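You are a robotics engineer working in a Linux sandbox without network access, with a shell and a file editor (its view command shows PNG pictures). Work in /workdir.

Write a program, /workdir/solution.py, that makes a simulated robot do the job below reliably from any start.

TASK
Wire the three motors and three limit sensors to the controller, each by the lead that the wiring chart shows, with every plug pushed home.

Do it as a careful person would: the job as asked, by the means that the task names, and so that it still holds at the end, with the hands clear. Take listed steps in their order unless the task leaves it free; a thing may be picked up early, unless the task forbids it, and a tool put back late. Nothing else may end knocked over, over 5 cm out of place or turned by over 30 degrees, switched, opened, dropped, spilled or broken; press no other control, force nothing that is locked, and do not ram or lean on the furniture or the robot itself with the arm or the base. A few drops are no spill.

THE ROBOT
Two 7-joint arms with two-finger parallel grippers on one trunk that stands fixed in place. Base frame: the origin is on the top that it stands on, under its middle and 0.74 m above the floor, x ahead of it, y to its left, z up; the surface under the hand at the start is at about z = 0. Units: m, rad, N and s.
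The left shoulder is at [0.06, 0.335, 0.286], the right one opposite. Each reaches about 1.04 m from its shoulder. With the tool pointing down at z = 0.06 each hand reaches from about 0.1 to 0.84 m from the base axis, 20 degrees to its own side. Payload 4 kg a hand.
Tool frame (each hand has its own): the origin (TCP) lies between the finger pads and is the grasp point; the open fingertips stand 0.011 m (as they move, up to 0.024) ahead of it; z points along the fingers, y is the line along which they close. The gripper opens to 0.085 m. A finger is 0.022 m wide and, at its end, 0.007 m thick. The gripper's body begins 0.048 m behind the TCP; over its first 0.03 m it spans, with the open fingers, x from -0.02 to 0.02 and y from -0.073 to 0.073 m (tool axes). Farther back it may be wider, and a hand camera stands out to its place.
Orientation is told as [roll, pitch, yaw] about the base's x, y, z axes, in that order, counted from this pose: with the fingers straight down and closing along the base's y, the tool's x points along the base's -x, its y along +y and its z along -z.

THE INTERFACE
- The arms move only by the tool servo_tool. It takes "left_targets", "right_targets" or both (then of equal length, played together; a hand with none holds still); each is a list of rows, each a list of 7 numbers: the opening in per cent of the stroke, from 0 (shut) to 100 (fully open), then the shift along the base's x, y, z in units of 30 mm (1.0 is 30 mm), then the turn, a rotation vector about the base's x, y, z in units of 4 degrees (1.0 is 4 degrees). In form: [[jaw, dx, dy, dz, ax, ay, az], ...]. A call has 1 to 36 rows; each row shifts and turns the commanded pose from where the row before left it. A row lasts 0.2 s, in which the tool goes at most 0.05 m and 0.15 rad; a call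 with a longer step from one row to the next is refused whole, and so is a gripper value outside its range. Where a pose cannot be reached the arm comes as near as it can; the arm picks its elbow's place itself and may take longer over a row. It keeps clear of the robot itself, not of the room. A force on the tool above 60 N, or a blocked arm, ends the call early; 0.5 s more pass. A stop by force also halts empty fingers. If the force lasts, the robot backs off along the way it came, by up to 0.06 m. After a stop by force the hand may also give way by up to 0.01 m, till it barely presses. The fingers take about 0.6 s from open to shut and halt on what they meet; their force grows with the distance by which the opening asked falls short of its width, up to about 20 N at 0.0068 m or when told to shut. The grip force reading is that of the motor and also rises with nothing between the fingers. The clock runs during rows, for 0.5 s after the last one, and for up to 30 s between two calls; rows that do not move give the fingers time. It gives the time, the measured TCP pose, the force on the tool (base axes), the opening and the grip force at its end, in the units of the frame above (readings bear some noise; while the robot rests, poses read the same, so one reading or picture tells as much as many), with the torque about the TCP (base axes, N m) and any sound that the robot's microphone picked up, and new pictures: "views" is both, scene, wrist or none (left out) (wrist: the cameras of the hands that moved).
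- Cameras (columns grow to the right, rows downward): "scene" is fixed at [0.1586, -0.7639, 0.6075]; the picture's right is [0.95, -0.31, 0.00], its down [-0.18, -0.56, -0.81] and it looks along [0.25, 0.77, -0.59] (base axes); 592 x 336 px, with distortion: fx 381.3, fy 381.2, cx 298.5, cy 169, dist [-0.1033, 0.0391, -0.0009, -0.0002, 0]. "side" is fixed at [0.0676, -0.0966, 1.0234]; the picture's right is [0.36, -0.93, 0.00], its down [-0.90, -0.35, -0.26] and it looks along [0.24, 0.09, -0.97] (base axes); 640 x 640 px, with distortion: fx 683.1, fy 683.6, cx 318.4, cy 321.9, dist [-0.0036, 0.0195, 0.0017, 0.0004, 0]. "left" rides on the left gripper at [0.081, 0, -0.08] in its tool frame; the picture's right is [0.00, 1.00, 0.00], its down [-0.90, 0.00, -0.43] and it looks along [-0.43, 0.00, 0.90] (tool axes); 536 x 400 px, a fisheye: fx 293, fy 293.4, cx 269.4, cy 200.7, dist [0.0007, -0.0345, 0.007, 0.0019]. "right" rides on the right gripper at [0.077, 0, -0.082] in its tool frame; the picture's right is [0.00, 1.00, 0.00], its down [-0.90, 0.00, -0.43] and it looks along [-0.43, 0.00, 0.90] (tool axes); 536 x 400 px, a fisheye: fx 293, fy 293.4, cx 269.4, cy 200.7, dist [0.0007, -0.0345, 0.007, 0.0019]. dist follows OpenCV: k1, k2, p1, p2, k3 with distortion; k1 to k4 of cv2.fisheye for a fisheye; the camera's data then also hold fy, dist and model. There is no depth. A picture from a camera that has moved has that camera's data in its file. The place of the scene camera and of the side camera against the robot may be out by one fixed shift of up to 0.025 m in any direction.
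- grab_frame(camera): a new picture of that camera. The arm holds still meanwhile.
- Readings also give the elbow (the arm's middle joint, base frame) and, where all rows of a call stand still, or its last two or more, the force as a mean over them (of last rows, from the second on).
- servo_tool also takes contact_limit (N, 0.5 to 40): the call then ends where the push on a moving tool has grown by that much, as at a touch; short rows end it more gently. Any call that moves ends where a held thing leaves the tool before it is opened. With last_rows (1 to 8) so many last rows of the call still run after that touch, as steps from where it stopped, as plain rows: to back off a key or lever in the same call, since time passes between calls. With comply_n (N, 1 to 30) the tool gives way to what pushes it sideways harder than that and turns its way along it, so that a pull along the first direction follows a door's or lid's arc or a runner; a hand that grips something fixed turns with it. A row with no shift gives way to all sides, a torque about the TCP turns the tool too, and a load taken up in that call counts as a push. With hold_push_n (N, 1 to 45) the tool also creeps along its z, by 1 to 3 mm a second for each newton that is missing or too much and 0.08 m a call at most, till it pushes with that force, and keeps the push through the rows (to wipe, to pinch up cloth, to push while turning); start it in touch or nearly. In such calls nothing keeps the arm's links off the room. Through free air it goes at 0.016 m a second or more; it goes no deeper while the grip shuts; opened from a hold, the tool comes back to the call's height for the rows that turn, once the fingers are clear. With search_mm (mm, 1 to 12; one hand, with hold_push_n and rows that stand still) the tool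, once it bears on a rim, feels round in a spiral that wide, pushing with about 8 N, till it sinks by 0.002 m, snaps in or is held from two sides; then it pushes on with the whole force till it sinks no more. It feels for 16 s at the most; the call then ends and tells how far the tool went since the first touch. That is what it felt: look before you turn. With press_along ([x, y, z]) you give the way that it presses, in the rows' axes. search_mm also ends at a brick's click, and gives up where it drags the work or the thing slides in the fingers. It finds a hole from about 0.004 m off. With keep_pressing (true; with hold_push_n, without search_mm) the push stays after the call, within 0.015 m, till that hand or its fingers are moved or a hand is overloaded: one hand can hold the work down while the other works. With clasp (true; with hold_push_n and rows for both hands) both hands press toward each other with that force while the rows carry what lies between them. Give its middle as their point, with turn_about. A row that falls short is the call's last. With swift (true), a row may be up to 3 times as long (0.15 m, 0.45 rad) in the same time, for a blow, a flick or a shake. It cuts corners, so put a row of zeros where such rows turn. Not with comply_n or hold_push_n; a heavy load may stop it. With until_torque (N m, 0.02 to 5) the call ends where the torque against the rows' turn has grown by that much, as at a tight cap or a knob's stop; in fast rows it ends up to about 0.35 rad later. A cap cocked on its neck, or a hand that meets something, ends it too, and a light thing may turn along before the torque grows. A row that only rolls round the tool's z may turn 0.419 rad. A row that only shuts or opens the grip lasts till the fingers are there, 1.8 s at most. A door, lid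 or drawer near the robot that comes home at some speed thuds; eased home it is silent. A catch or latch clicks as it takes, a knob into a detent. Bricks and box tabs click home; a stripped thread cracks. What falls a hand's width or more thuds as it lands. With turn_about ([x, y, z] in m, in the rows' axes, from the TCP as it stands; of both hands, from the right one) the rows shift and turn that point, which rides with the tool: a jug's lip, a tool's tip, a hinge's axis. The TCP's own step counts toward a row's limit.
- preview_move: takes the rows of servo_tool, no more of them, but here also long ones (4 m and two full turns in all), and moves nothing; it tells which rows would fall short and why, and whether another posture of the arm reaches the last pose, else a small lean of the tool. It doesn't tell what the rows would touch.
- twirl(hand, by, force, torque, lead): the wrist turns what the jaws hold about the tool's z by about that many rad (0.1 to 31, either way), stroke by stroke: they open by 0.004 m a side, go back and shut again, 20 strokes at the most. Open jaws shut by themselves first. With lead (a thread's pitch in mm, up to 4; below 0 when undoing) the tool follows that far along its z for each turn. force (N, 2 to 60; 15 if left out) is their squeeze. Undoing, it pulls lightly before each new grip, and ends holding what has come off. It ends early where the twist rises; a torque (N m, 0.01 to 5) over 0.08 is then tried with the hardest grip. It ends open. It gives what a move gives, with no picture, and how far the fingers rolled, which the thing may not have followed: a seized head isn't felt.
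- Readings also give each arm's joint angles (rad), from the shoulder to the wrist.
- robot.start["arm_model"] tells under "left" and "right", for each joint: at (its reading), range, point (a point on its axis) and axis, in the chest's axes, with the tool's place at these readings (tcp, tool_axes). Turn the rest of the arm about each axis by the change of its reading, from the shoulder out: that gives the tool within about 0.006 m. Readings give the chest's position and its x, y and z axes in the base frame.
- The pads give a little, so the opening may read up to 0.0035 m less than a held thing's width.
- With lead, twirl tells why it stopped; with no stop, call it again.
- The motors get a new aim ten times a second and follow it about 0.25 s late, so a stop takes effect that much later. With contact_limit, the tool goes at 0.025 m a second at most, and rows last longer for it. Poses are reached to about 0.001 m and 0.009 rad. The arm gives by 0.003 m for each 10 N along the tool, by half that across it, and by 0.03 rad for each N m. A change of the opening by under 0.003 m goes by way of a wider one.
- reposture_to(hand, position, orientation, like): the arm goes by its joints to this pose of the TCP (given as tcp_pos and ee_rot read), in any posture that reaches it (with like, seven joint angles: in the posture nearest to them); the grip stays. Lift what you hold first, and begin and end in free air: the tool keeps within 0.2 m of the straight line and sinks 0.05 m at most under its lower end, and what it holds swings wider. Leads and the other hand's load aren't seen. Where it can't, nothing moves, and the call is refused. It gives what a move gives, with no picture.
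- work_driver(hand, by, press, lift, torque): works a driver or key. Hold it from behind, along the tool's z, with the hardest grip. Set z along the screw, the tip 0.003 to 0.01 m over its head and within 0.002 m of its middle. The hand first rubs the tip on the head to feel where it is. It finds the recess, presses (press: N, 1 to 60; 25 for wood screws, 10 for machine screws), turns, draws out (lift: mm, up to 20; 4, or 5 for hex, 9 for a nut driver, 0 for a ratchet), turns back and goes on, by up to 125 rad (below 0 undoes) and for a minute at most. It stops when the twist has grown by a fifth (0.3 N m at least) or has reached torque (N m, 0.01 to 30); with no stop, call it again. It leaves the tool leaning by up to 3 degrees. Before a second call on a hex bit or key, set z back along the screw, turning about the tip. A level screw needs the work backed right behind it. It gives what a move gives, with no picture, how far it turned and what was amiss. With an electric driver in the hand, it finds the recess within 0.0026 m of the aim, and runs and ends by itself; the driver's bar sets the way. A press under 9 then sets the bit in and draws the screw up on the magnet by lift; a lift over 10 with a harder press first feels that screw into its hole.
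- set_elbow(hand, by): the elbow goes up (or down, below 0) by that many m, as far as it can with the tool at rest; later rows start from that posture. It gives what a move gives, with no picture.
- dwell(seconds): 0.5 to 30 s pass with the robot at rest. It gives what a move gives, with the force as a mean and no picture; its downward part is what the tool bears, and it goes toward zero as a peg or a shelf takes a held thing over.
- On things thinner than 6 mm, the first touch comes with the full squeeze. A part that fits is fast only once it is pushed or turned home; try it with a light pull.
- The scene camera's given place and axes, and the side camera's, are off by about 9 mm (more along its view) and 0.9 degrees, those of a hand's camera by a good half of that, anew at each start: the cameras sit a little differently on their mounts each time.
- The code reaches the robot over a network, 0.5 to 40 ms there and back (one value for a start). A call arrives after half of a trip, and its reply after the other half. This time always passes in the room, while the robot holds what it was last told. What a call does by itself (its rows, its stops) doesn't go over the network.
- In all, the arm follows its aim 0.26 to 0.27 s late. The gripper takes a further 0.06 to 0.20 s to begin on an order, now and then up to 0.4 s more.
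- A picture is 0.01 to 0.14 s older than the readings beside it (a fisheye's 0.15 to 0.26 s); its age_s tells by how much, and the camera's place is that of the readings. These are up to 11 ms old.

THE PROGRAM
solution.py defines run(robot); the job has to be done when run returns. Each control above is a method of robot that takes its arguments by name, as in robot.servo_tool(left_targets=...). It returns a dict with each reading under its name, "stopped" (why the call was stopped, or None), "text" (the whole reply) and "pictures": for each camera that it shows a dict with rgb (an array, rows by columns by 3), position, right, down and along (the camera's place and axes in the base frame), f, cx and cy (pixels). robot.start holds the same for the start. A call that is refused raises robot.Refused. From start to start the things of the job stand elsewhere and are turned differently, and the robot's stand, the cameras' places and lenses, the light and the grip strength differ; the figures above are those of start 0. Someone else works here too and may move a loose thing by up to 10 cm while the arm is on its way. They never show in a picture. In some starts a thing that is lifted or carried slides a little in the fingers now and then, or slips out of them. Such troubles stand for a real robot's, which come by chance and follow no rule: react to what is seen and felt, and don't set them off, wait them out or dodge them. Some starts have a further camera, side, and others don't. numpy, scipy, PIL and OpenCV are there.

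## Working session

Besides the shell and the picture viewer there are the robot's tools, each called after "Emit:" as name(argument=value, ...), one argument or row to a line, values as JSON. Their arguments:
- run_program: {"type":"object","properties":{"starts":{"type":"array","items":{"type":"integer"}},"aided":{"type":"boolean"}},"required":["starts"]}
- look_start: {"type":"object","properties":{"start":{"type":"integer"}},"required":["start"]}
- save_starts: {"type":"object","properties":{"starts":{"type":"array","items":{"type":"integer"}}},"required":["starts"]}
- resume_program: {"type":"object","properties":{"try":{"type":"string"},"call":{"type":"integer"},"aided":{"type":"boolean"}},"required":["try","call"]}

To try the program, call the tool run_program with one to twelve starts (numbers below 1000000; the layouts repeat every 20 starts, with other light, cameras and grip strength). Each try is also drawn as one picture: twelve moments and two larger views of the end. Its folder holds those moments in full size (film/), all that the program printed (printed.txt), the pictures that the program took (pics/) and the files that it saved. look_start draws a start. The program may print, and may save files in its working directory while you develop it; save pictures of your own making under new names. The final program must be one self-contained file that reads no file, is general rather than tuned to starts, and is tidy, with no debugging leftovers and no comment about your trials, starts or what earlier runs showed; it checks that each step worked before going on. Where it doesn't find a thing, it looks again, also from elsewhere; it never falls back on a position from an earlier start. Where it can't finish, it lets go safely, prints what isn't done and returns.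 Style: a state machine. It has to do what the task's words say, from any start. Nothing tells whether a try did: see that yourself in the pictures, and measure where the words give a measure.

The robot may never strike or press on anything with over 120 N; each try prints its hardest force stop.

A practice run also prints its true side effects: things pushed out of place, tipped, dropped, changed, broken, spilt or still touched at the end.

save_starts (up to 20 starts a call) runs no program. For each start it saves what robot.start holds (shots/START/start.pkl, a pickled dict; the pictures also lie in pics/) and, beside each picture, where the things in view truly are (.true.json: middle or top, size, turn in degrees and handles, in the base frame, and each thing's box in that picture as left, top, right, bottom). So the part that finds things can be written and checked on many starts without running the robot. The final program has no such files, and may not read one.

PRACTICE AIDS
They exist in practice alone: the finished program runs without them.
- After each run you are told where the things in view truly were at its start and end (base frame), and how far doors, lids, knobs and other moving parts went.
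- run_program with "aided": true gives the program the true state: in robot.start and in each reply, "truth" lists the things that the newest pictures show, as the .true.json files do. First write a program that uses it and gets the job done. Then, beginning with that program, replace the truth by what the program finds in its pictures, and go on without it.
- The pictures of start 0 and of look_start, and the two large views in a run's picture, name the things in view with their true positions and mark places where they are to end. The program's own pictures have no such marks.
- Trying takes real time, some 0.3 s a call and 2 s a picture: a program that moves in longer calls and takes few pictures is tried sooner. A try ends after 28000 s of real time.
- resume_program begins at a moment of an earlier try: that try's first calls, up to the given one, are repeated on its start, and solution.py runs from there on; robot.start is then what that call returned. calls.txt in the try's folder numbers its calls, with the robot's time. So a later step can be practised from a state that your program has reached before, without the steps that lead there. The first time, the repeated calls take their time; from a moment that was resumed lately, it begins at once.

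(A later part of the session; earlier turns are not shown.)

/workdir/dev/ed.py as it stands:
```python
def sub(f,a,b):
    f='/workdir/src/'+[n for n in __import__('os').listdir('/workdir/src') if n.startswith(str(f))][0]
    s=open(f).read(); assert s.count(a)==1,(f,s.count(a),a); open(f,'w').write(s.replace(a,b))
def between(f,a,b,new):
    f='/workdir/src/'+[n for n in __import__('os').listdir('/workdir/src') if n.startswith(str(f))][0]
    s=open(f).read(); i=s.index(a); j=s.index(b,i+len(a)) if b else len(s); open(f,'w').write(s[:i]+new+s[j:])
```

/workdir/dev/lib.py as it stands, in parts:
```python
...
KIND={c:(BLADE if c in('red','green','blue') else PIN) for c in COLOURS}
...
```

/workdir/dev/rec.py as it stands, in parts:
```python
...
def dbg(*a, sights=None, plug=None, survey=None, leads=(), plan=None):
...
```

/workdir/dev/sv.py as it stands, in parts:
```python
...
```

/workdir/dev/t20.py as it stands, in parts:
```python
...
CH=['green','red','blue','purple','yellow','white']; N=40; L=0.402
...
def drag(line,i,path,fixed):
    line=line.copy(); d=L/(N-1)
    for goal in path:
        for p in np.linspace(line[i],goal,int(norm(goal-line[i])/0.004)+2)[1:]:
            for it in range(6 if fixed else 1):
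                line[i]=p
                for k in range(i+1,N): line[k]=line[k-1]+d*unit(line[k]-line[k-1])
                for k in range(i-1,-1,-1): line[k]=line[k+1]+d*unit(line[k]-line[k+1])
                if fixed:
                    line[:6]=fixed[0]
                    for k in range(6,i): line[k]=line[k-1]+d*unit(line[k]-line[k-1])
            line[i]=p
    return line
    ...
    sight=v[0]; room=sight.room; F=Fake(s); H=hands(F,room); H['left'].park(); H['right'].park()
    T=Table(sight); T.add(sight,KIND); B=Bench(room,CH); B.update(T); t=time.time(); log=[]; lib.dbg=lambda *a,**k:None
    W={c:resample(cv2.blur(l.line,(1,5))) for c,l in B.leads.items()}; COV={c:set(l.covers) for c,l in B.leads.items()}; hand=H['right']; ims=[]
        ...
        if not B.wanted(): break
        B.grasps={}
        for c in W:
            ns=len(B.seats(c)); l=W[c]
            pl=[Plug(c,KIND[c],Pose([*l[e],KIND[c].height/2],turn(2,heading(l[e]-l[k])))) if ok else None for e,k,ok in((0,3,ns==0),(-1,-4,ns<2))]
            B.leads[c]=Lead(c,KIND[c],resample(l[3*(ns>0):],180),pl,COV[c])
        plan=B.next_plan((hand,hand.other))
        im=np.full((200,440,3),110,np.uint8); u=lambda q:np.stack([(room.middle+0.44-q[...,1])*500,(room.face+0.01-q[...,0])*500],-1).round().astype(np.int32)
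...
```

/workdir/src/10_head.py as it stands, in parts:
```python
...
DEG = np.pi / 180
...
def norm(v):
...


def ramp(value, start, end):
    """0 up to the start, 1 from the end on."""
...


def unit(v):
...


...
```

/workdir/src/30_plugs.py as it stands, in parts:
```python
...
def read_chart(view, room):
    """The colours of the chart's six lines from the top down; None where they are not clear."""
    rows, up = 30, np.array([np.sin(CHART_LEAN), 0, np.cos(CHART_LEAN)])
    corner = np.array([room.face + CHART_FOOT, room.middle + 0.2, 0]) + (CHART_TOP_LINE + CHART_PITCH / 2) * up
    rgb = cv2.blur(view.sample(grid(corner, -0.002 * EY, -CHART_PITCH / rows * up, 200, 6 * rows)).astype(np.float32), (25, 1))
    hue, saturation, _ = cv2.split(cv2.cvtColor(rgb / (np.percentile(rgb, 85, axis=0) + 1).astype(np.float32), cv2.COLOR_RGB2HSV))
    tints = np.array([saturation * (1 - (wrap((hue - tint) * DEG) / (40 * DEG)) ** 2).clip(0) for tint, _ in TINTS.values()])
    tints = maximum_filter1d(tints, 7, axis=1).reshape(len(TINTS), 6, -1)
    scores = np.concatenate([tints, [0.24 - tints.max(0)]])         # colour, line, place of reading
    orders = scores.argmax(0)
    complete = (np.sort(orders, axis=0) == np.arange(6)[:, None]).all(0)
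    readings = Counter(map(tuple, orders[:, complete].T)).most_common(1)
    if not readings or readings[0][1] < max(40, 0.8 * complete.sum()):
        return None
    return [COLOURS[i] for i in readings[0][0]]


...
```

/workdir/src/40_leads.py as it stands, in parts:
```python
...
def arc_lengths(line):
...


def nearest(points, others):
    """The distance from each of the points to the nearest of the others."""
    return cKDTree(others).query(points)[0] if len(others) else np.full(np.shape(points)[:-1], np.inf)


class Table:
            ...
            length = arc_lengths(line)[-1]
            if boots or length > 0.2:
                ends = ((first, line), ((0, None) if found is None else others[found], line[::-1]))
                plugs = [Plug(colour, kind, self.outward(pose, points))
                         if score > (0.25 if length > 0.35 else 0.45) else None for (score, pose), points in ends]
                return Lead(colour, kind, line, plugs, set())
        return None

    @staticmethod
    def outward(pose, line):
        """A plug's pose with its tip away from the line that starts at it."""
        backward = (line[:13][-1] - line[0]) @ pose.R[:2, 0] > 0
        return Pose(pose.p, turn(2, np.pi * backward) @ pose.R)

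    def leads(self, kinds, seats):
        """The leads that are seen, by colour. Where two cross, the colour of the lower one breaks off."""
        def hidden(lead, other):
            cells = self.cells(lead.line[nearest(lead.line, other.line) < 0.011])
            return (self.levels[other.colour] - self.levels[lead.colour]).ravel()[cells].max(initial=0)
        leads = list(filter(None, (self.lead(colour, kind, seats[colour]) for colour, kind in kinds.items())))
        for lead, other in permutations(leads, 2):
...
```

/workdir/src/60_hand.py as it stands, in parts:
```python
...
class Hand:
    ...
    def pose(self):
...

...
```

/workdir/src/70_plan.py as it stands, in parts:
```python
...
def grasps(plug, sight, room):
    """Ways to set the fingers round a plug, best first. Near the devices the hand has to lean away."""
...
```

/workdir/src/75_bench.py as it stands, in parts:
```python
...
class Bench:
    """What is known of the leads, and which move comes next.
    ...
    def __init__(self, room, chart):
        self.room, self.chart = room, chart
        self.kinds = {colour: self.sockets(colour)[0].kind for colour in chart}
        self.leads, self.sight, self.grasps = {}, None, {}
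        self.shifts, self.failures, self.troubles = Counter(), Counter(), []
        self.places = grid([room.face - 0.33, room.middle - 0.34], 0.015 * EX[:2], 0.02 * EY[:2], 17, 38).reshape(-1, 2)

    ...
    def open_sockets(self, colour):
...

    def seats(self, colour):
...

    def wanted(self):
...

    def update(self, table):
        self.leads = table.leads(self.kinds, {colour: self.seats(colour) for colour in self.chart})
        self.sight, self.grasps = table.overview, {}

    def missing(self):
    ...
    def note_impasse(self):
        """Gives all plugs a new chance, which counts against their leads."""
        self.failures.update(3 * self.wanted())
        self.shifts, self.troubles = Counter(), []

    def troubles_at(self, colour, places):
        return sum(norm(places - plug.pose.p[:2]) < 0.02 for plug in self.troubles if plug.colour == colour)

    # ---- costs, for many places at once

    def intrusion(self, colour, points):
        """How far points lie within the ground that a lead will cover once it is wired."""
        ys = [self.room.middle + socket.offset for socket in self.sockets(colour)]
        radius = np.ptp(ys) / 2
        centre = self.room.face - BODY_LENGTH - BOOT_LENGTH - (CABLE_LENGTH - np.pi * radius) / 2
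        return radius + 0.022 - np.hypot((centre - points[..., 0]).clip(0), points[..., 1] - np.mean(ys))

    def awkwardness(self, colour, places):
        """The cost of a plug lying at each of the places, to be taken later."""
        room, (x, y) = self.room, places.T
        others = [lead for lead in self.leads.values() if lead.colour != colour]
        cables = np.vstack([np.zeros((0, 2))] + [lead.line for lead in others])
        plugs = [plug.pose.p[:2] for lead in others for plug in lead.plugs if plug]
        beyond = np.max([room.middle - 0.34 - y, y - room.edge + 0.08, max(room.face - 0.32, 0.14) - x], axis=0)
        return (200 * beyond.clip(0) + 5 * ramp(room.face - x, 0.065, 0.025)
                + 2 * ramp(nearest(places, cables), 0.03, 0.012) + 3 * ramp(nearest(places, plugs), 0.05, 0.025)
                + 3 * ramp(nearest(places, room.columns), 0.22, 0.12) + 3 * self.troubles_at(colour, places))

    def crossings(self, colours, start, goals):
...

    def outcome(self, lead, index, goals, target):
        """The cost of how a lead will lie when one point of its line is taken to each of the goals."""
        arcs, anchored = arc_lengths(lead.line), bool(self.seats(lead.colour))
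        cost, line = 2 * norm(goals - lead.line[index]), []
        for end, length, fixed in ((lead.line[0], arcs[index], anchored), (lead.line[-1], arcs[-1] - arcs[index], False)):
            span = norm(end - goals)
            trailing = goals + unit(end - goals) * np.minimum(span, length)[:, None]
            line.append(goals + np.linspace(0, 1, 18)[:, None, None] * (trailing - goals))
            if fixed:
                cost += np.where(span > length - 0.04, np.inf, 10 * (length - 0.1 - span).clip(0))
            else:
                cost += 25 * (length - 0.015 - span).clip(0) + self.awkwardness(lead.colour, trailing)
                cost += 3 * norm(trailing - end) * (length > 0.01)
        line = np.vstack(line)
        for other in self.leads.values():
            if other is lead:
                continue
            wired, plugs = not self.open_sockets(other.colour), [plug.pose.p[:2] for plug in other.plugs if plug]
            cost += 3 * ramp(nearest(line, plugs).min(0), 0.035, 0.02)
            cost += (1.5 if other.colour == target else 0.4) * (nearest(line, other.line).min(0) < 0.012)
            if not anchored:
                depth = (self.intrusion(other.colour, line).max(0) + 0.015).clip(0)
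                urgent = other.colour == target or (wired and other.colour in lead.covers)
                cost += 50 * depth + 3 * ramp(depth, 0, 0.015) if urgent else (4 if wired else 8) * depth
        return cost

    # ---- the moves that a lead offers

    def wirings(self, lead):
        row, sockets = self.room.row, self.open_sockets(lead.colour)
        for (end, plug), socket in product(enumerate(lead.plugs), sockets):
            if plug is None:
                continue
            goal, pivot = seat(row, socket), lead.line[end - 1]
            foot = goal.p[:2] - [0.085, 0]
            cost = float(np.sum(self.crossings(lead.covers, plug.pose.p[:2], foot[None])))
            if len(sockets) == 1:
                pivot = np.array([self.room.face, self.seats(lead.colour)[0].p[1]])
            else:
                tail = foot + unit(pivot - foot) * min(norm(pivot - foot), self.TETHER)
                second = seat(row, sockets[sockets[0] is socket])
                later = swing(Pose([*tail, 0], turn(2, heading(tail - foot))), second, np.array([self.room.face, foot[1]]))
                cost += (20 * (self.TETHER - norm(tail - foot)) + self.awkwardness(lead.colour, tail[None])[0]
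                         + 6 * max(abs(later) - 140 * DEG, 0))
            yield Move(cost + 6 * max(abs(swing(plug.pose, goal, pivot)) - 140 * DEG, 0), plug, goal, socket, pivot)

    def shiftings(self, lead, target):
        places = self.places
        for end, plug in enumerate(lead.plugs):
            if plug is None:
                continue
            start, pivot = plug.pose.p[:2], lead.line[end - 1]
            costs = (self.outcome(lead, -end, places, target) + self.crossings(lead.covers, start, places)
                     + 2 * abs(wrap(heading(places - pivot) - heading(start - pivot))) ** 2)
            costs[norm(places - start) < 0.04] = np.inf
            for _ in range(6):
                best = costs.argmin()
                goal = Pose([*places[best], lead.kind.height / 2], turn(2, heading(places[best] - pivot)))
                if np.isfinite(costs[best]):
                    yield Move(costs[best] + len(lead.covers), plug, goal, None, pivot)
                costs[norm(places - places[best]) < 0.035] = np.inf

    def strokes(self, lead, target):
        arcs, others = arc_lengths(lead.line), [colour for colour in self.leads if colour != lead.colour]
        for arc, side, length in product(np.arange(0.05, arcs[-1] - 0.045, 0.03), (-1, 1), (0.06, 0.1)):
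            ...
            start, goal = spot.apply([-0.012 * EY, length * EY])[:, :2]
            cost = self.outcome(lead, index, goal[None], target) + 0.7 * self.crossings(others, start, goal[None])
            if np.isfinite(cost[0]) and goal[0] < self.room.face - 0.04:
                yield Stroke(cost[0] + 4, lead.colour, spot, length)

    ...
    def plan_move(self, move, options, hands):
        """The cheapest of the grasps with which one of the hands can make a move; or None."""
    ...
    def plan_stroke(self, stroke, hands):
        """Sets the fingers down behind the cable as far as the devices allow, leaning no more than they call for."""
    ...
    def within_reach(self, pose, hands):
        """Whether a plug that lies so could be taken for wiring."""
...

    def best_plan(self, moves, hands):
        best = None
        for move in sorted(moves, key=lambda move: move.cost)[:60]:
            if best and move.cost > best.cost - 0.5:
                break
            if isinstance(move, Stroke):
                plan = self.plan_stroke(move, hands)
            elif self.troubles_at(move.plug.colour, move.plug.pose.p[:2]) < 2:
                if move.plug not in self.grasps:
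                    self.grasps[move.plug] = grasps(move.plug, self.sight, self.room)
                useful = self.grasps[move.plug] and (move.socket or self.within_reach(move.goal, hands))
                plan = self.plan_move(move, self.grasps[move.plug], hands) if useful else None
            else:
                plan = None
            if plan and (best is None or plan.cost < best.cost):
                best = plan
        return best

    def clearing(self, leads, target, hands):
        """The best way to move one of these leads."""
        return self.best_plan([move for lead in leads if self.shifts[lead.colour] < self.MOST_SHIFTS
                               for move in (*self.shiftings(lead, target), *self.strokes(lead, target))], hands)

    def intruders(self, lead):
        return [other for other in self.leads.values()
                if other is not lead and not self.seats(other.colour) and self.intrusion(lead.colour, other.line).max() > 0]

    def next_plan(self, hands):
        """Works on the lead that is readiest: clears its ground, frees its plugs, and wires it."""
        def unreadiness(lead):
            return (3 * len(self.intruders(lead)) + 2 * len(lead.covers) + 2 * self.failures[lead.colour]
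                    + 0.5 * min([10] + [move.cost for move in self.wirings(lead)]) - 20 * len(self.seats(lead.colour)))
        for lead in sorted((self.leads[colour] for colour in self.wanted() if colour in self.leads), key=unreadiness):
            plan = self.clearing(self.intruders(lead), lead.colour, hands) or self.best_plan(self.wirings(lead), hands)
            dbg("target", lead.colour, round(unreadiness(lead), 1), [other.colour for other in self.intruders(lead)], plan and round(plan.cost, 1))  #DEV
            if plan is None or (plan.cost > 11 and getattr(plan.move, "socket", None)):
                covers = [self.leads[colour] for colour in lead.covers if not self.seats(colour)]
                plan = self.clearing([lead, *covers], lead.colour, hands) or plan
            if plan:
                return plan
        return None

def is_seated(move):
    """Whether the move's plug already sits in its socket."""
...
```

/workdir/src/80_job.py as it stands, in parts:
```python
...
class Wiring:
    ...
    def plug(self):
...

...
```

View /workdir/v/sim3.png

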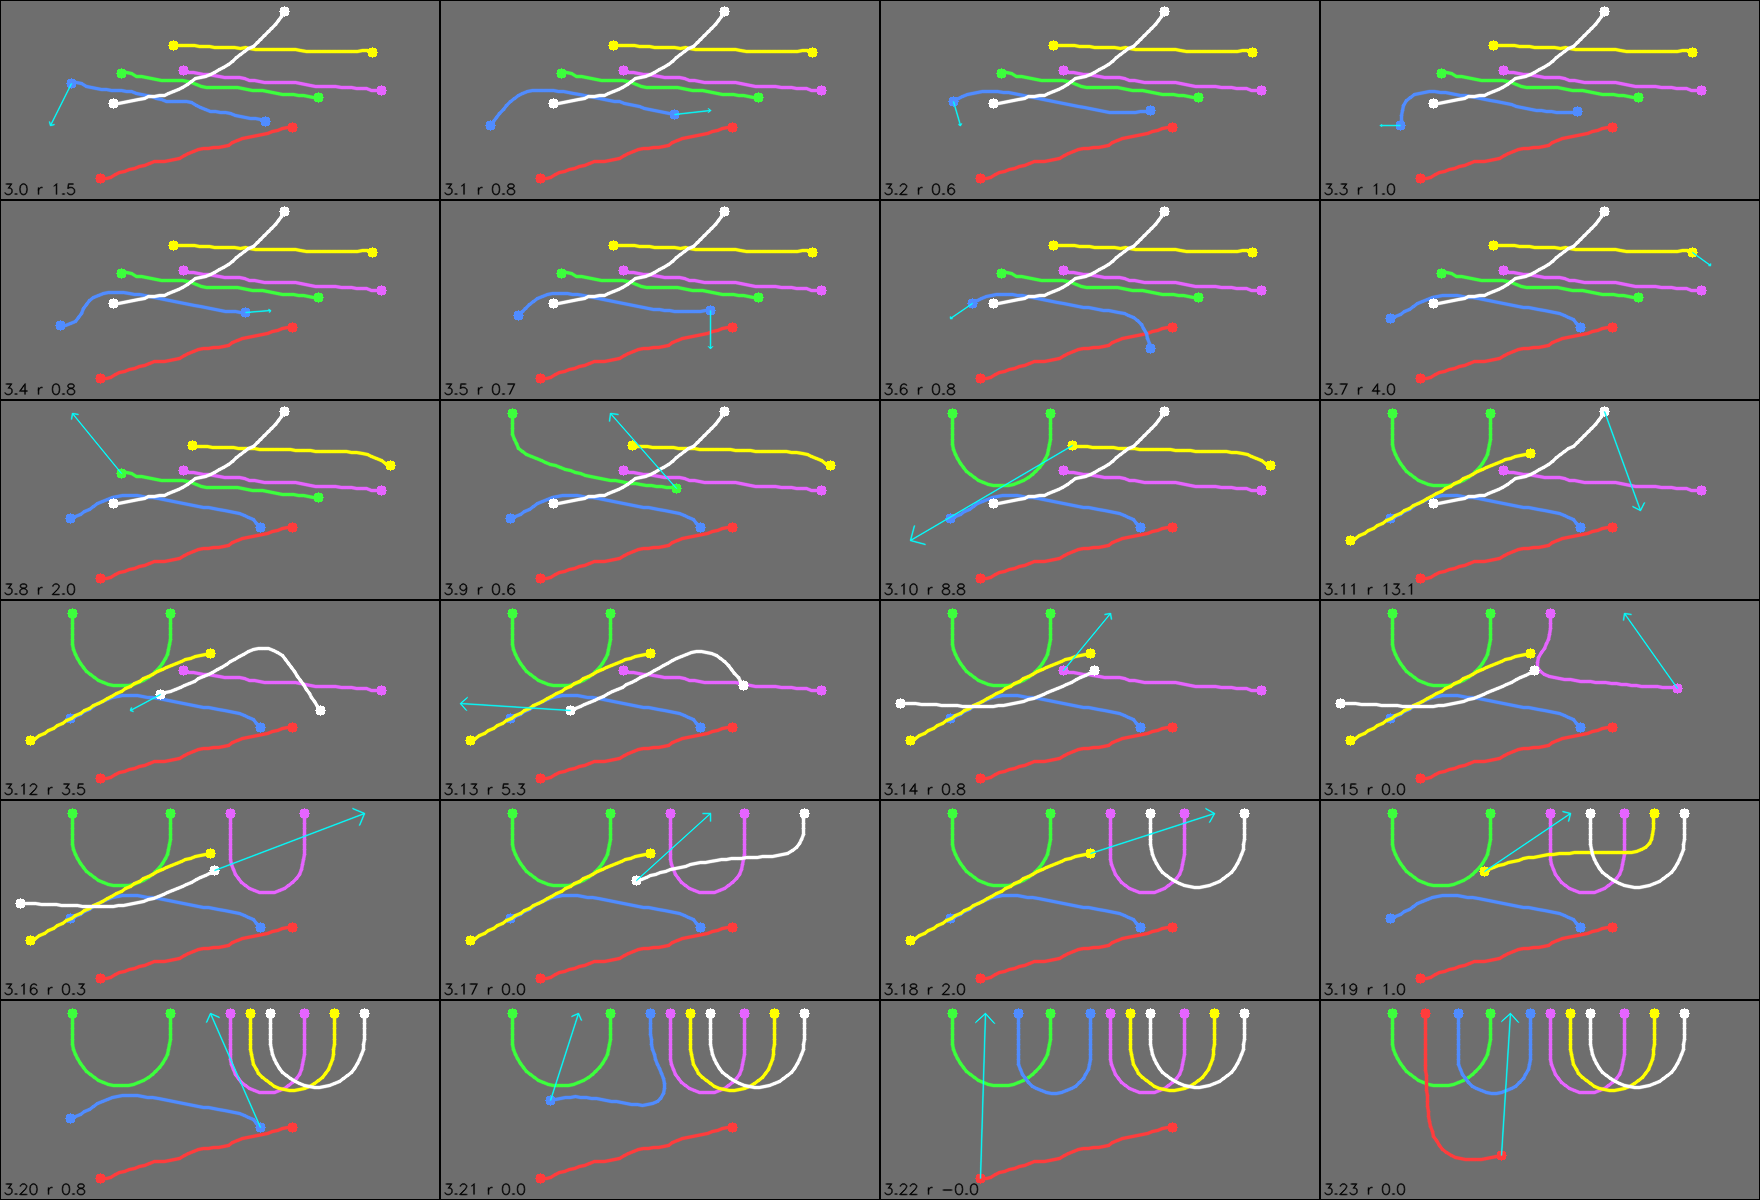

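View /workdir/v/sim6.png

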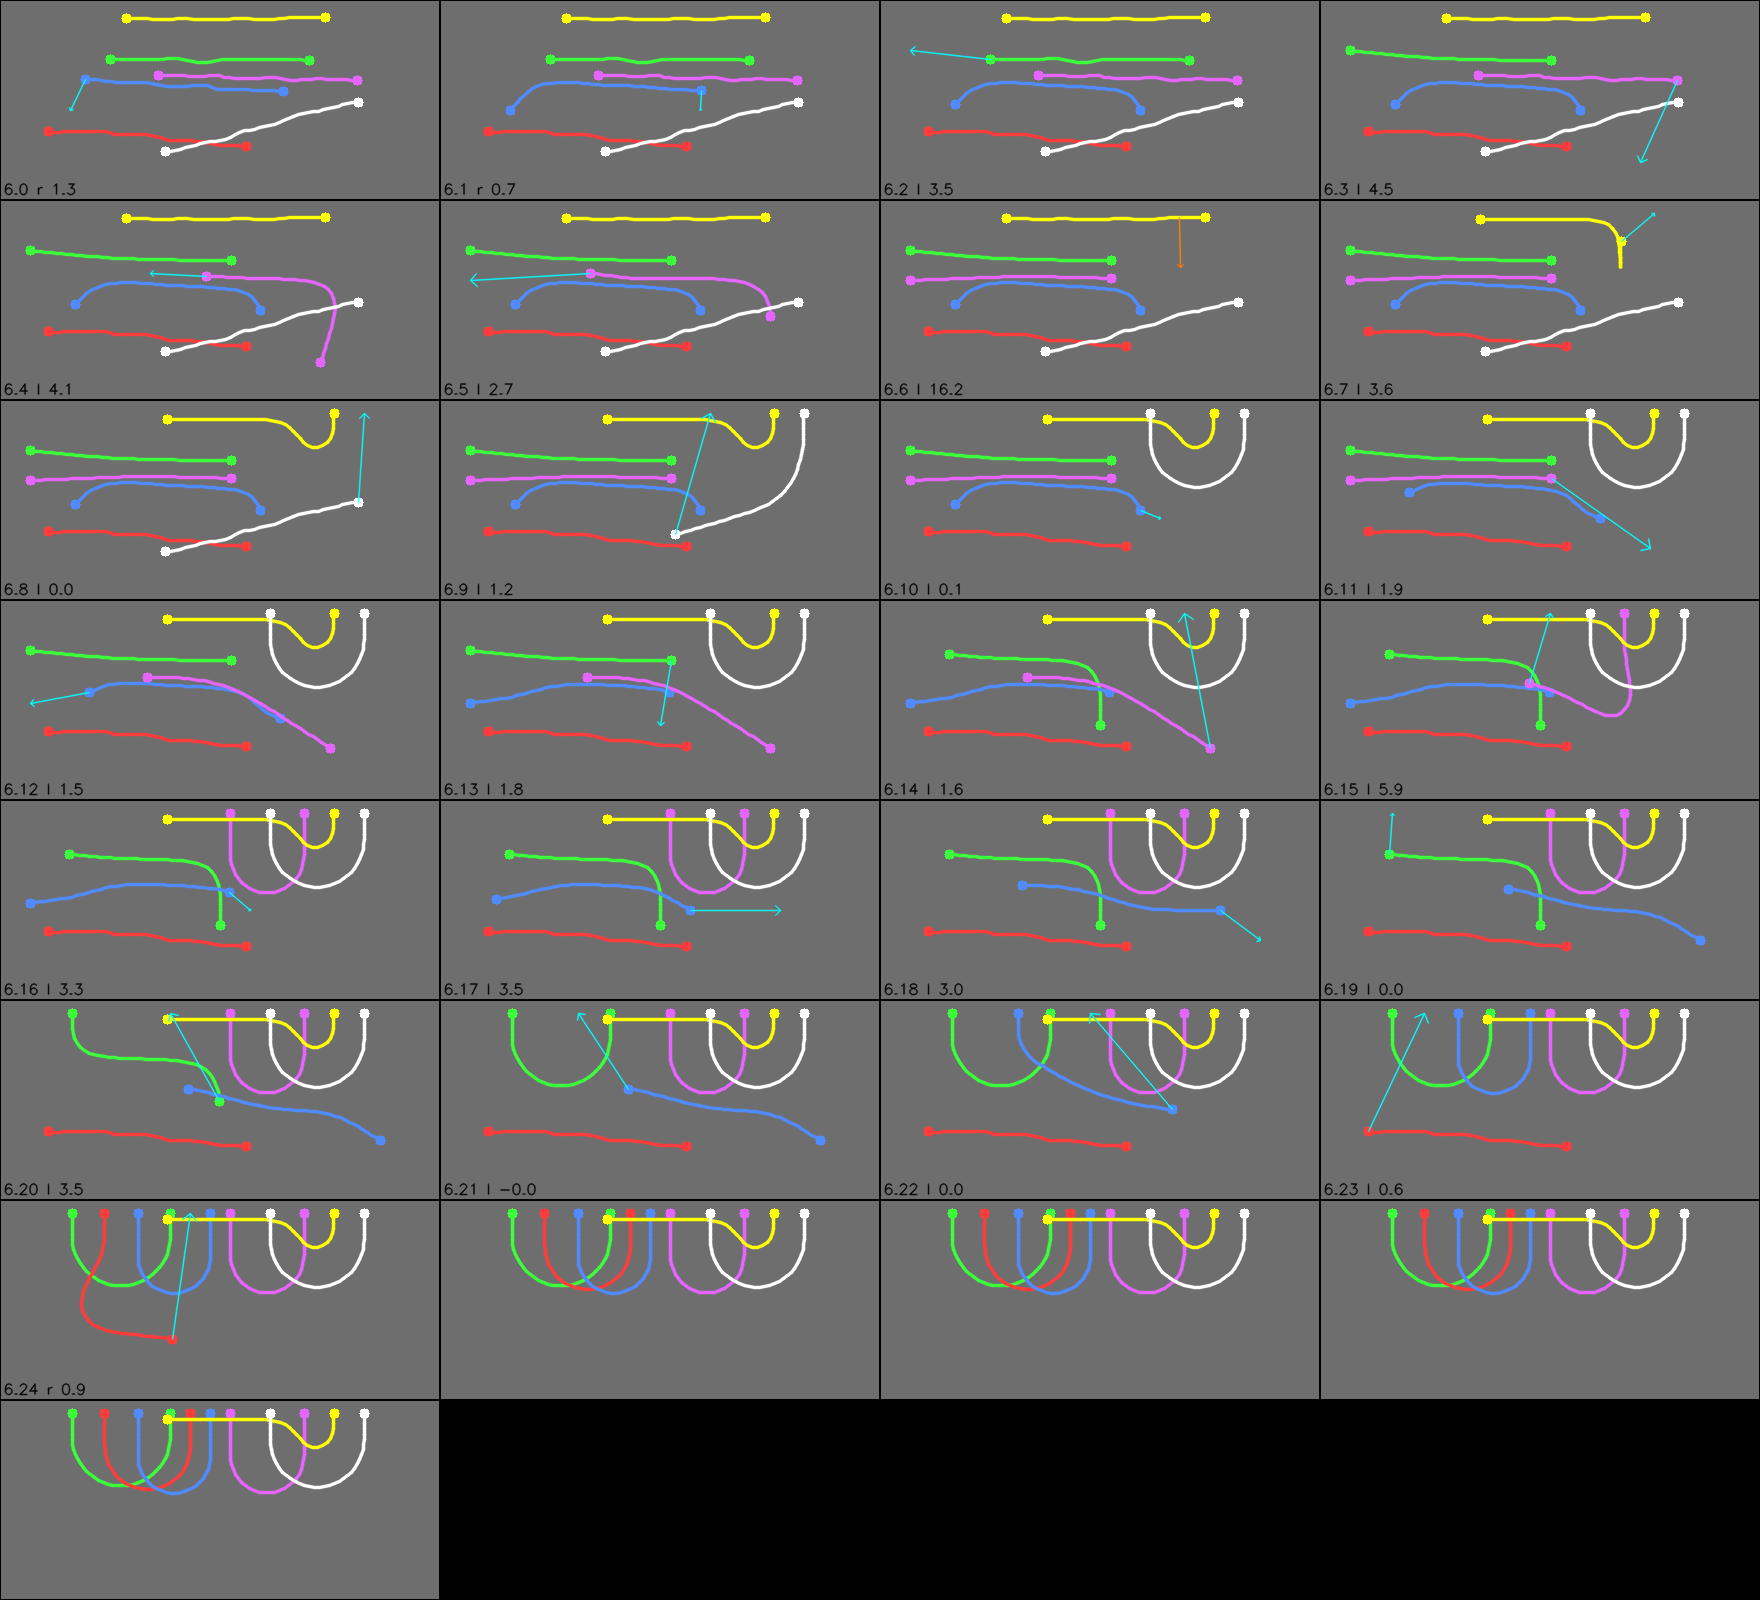

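```bash
cd /workdir/dev; python3 sv.py 8 8 s; ls ../runs/008_start8/s_* | wc -l; grep -n "take\|PRINT" ../runs/008_start8/log.txt | head -40
```

```text
15
15
7:[15 38s] PRINT The chart shows: X MOTOR green, Y MOTOR red, Z MOTOR blue, X LIMIT purple, Y LIMIT yellow, Z LIMIT white
15:[19 46s] take green to X MOTOR left
30:[38 85s] PRINT X MOTOR: green plug in
37:[41 91s] take purple to LIMITS X left
52:[60 128s] PRINT LIMITS X: purple plug in
58:[63 134s] take yellow to LIMITS Y left
73:[85 173s] PRINT LIMITS Y: yellow plug in
79:[87 176s] take green to MOTORS X left
94:[106 218s] PRINT MOTORS X: green plug in
103:[110 228s] take blue to MOTORS Z left
118:[128 262s] PRINT MOTORS Z: blue plug in
124:[130 266s] take blue to Z MOTOR left
139:[149 302s] PRINT Z MOTOR: blue plug in
145:[151 306s] take purple to X LIMIT left
160:[168 340s] PRINT X LIMIT: purple plug in
166:[170 344s] take yellow to Y LIMIT left
181:[188 376s] PRINT Y LIMIT: yellow plug in
187:[190 380s] take white to Z LIMIT left
202:[206 411s] PRINT Z LIMIT: white plug in
208:[208 416s] take white to LIMITS Z left
223:[227 457s] PRINT LIMITS Z: white plug in
229:[230 464s] take red to MOTORS Y left
244:[249 499s] PRINT MOTORS Y: red plug in
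250:[251 502s] take red to Y MOTOR left
256:[262 525s] PRINT GRASP: red plug: the fingers did not take it squarely
263:[266 533s] take red to Y MOTOR left
269:[277 554s] PRINT GRASP: red plug: the fingers did not take it squarely
290:[292 583s] PRINT Not done: no plug is known to be home in Y MOTOR.
291:[292 583s] PRINT sim 583 real 1007 cpu 68
```

View /workdir/v/a.png

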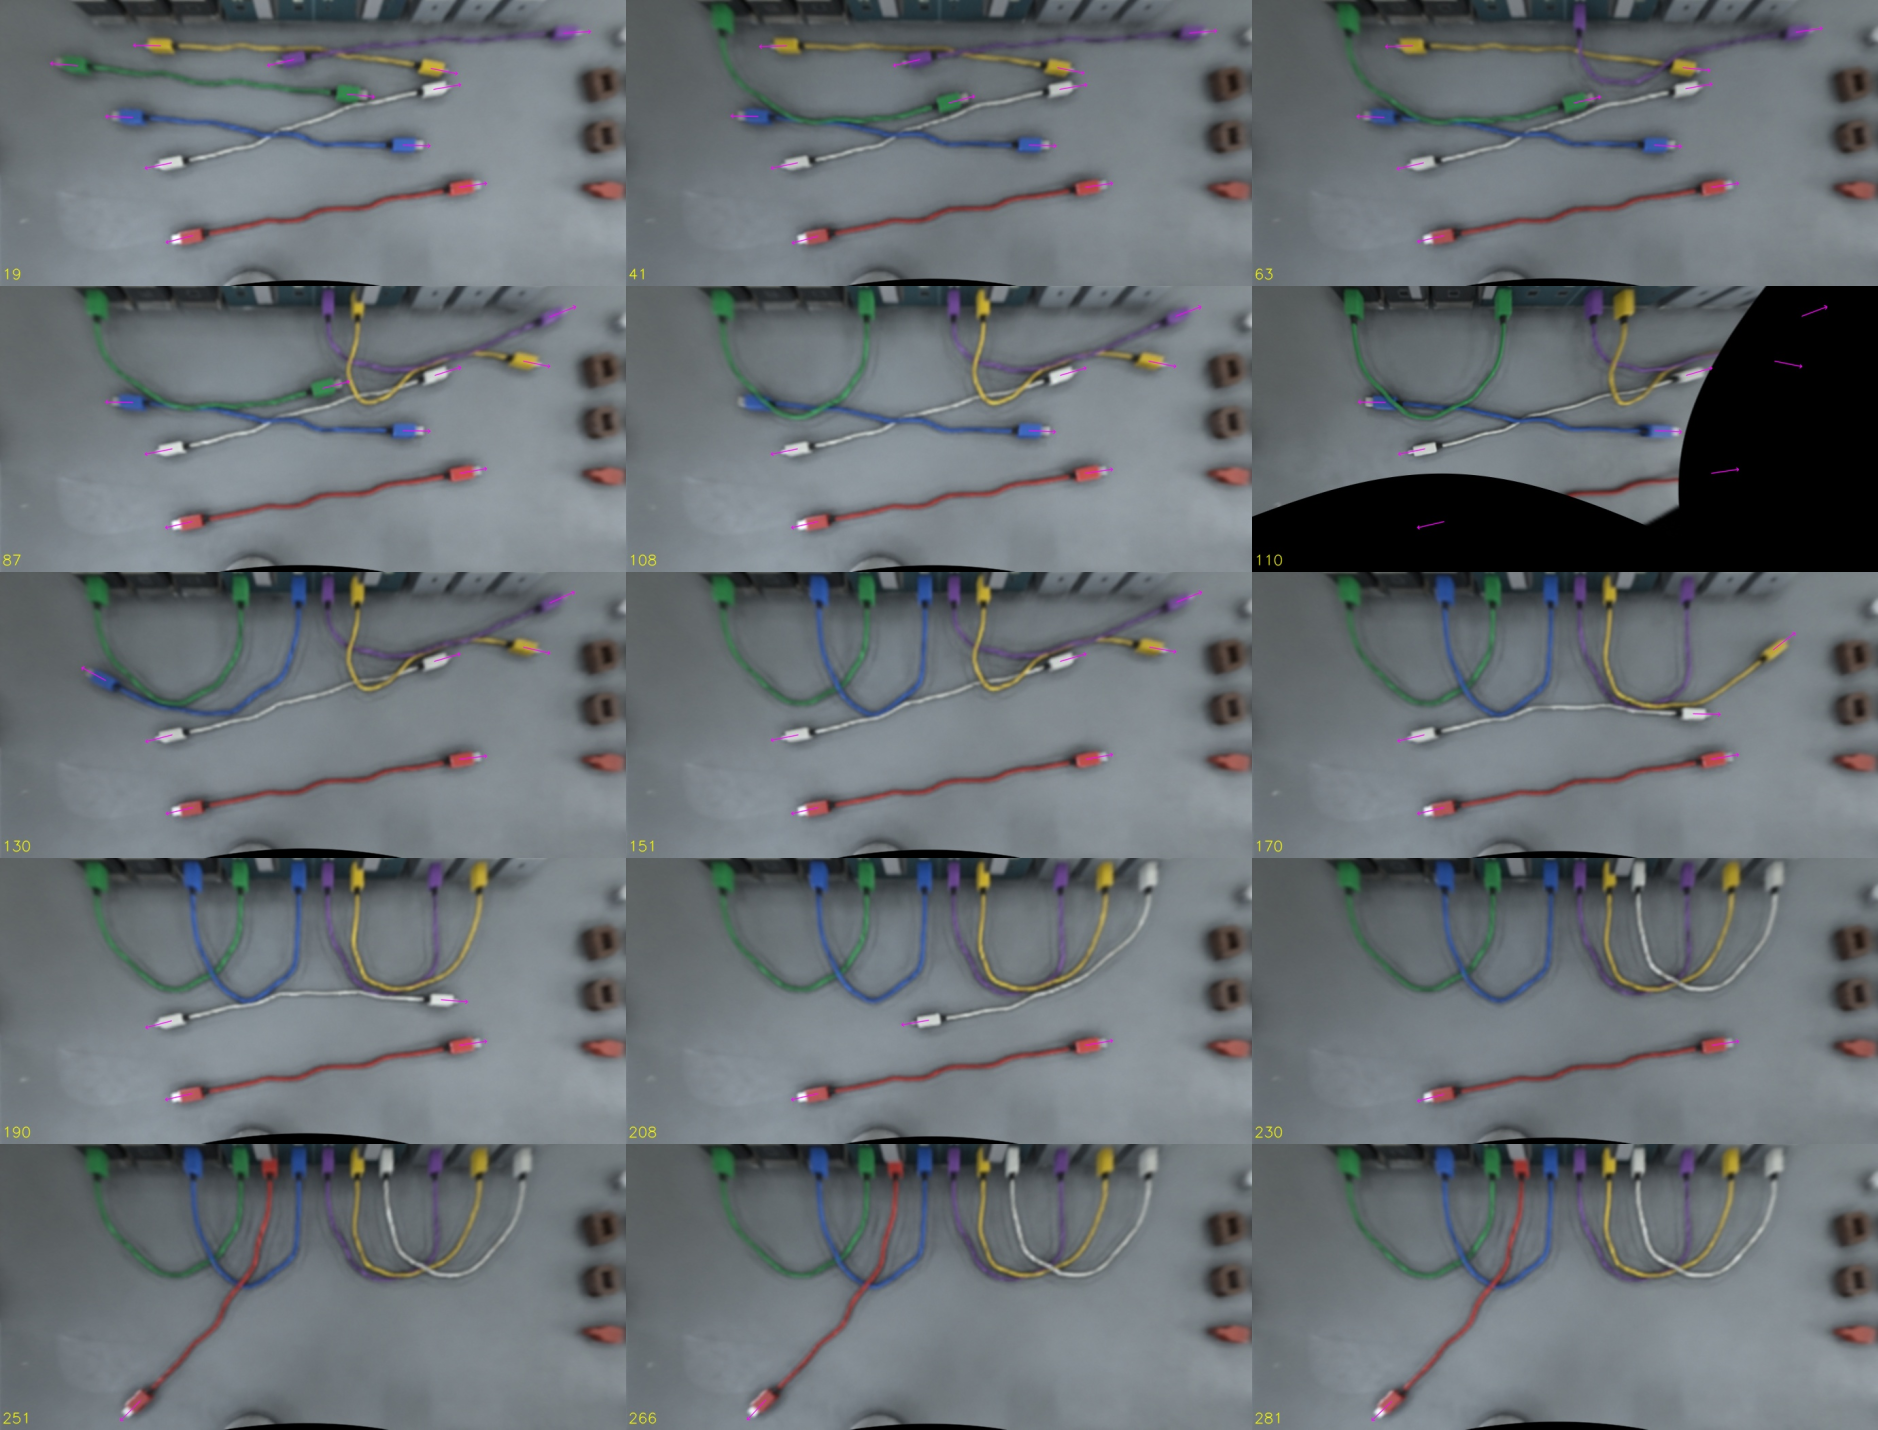

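```bash
cd /workdir/dev; python3 - <<'E'
from ed import *
sub(40,"""def nearest(points""","""def resampled(line, count):
    arcs = arc_lengths(line)
    return np.transpose([np.interp(np.linspace(0, arcs[-1], count), arcs, values) for values in line.T])


def nearest(points""")
between(75,"    def outcome(self","    # ---- the moves that a lead offers",'''    def disorder(self, lead, lines, target):
        """The cost of a lead lying along each of the lines (points, n, 2), when the target lead is to be wired."""
        anchored = bool(self.seats(lead.colour))
        cost = sum(self.awkwardness(lead.colour, ends) for ends in (lines[0], lines[-1])[anchored:])
        for other in [other for other in self.leads.values() if other is not lead]:
            wired, plugs = not self.open_sockets(other.colour), [plug.pose.p[:2] for plug in other.plugs if plug]
            cost += (6 if other.colour == target else 2) * ramp(nearest(lines, plugs).min(0), 0.035, 0.02)
            cost += (1.5 if other.colour == target else 0.4) * (nearest(lines, other.line).min(0) < 0.012)
            if not anchored:
                depth = (self.intrusion(other.colour, lines) + 0.035).clip(0)
                urgent = other.colour == target or (wired and other.colour in lead.covers)
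                cost += (1 if urgent else 0.05 if wired else 0.15) * (50 * depth.max(0) + 150 * depth.mean(0))
        return cost

    def outcome(self, lead, index, goals, target):
        """By how much the disorder grows when one point of a lead's line is taken to each of the goals."""
        cost, lines, shares = 3 * norm(goals - lead.line[index]), [], np.linspace(0, 1, 18)[:, None, None]
        for part, fixed in ((lead.line[index::-1], bool(self.seats(lead.colour))), (lead.line[index:], False)):
            if len(part) > 3:
                part = resampled(part, len(shares))
                start, end, length = part[0], part[-1], arc_lengths(part)[-1]
                span, chord = norm(end - goals), norm(end - start)
                trailing = goals + unit(end - goals) * (span if fixed else span.clip(max=length))[:, None]
                bow = (part[:, None] - start - shares * (end - start)) * ramp(span - chord, 0.15, 0)[:, None]
                lines.append(goals + shares * (trailing - goals) + bow)
                cost += 25 * (chord - 0.1 * fixed - span).clip(0) + 2 * norm(trailing - end)
                cost += np.where(fixed & (span > self.TETHER), np.inf, 0)
            else:
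                lines.append(goals[None])
        return (cost + self.disorder(lead, np.vstack([lines[0][::-1], lines[1]]), target)
                - self.disorder(lead, resampled(lead.line, 24)[:, None], target))

''')
sub(75,"return radius + 0.022 - np.hypot","return radius + 0.008 - np.hypot")
sub(75,"5 * ramp(room.face - x, 0.065, 0.025)","10 * ramp(room.face - x, 0.06, 0.02)")
sub(75,"""+ 3 * self.troubles_at(colour, places))""","""
                + 4 * self.count_at(self.troubles + self.stuck, colour, places))""".replace("\n","\n",1))
sub(75,"0.22, 0.12) \n","0.22, 0.12)\n")
between(75,"    def troubles_at","    # ---- costs",'''    @staticmethod
    def count_at(plugs, colour, places):
        return sum(ramp(norm(places - plug.pose.p[:2]), 0.04, 0.015) for plug in plugs if plug.colour == colour)

''')
sub(75,"""        self.sight, self.grasps = table.overview, {}
""","""        self.sight = table.overview
        plugs = [plug for lead in self.leads.values() for plug in lead.plugs if plug]
        self.grasps = {plug: grasps(plug, self.sight, self.room) for plug in plugs
                       if self.count_at(self.troubles, plug.colour, plug.pose.p[:2]) < 1.5}
        self.stuck = [plug for plug in plugs if not self.grasps.get(plug)]
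""")
sub(75,"""        self.leads, self.sight, self.grasps = {}, None, {}
""","""        self.leads, self.sight, self.grasps, self.stuck = {}, None, {}, []      # from the last survey
        self.target = None                                                      # the colour in work
""")
sub(75,"""            if plug is None:
                continue
            goal, pivot""","""            if not self.grasps.get(plug):
                continue
            goal, pivot""")
sub(75,"""            if plug is None:
                continue
            start, pivot""","""            if not self.grasps.get(plug):
                continue
            start, pivot""")
sub(75,"""                         + 6 * max(abs(later) - 140 * DEG, 0))
""","""                         + 6 * max(abs(later) - 140 * DEG, 0))
                if not self.grasps.get(lead.plugs[end - 1]):
                    cost += 12 * ramp(norm(tail - pivot), 0.12, 0.06)
""")
between(75,"    def best_plan","def is_seated",'''    def best_plan(self, moves, hands):
        best = None
        for move in sorted(moves, key=lambda move: move.cost)[:60]:
            if best and move.cost > best.cost - 0.5:
                break
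            if isinstance(move, Stroke):
                plan = self.plan_stroke(move, hands)
            else:
                plan = (move.socket or self.within_reach(move.goal, hands)) and self.plan_move(move, self.grasps[move.plug], hands)
            if plan and (best is None or plan.cost < best.cost):
                best = plan
        return best

    def clearing(self, leads, hands, limit):
        """The best way to move one of these leads, at a cost below the limit."""
        return self.best_plan([move for lead in leads if self.shifts[lead.colour] < self.MOST_SHIFTS
                               for move in (*self.shiftings(lead), *self.strokes(lead)) if move.cost < limit], hands)

    def intruders(self, lead):
        return [other for other in self.leads.values() if other is not lead and self.open_sockets(other.colour)
                and self.intrusion(lead.colour, other.line).max() > 0]

    def next_plan(self, hands):
        """Works on the lead that is readiest: clears its ground, frees its plugs, and wires it."""
        def unreadiness(lead):
            return (3 * len(self.intruders(lead)) + 2 * len(lead.covers) + 2 * self.failures[lead.colour]
                    + 0.5 * min([10] + [move.cost for move in self.wirings(lead)])
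                    - 20 * len(self.seats(lead.colour)) - 3 * (lead.colour == self.target))
        for lead in sorted((self.leads[colour] for colour in self.wanted() if colour in self.leads), key=unreadiness):
            self.target = lead.colour
            plan = self.clearing(self.intruders(lead), hands, -1)
            dbg("target", lead.colour, round(unreadiness(lead), 1), [other.colour for other in self.intruders(lead)], plan and round(plan.cost, 1))  #DEV
            if plan is None:
                plan = self.best_plan(self.wirings(lead), hands)
                if plan is None or plan.cost > 10:
                    self.stuck += [plug for plug in lead.plugs if plug]
                    covers = [self.leads[colour] for colour in lead.covers if self.open_sockets(colour)]
                    plan = self.clearing([lead, *covers], hands, -1 if plan else 20) or plan
            if plan:
                return plan
        return None


''')
s=open('/workdir/src/75_bench.py').read()
s=s.replace("lead, lines, target)","lead, lines)").replace("lines[1]]), target)","lines[1]]))").replace("[:, None], target)","[:, None])").replace("goals, target)","goals)").replace("other.colour == target","other.colour == self.target").replace("(self, lead, target)","(self, lead)").replace("places, target)","places)").replace("goal[None], target)","goal[None])").replace(", when the target lead is to be wired","")
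open('/workdir/src/75_bench.py','w').write(s)
s=open('t20.py').read()
s=s.replace("        B.grasps={}\n","        LL={}\n").replace("B.leads[c]=Lead","LL[c]=Lead").replace("        plan=B.next_plan","        T.leads=lambda *a:LL; B.update(T)\n        plan=B.next_plan").replace("B=Bench(room,CH); B.update(T);","B=Bench(room,CH); B.leads=T.leads(KIND,{c:[] for c in KIND});")
# a somewhat stiff chain
s=s.replace("                if fixed:\n","                line[1:-1]+=0.5*((line[2:]+line[:-2])/2-line[1:-1]); line[i]=p\n                if fixed:\n").replace("range(6 if fixed else 1)","range(6)")
open('t20.py','w').write(s)
E
(python3 t20.py 0 1 2 3 4 5 6 7 8 9 > /tmp/a.txt 2>&1 &  python3 t20.py 10 11 12 13 14 15 16 17 18 19 > /tmp/b.txt 2>&1; wait; cat /tmp/a.txt /tmp/b.txt)
```

```text
0 17 12 16 p 'w Y Y 'W W p p p G G B B R R P P
1 21 12 25 'g b y b b G G y y y B B R R y 'P 'P Y Y 'W W
2 18 12 18 y G G y y P '~p P W W R r 'R b Y Y B B
3 20 12 21 y G G w w y p p p p Y Y W W P P B B R R
4 21 12 23 p g w 'w p p p Y Y w P P 'W W 'b G 'G R R B B
5 21 12 23 y G 'g g G 'R 'R p B B y '~p p 'p W W y P P Y Y
6 17 12 18 b ~y y b 'G G p Y Y P P B B W W R 'R
7 23 12 37 y 'g 'y 'y P P Y Y 'b 'G G R ~r r R B 'b b 'b B W ~w 'W
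8 19 12 22 y b 'G G b R r R p w Y ~y Y W W P P B B
9 31 12 36 'b w G G 'y R R 'y w w p p B B y w p Y Y 'W ~w ~w ~w P P NONE ~w ~w '~w 'w W
208
10 25 12 30 g y 'b p g Y '~g Y ~g g P 'P W W g B B R ~r r ~r r R G G
11 16 12 12 g ~p p Y Y W W P P 'b G 'G R R B B
12 18 12 16 p y g Y '~y Y 'W W P P g g B B G G R R
13 19 12 17 y b ~y y 'W W g Y Y P P b b G G B B R R
14 16 12 16 g p p Y Y b G G P P B B W W R R
15 14 12 12 y G G p Y Y W W P P R R B B
16 21 12 18 y 'b b G ~g G p Y Y P p p p P R 'r 'R B B W 'W
17 18 12 30 'p y G G y R R y b P P Y 'y 'Y B B 'W W
18 23 12 23 y 'b y y y G '~g G b y b R R 'y y P P B B W 'W Y Y
19 25 12 27 g ~y y Y Y 'g g 'P 'P 'W 'g W B B G G R r r r '~r 'r r r R
195
```

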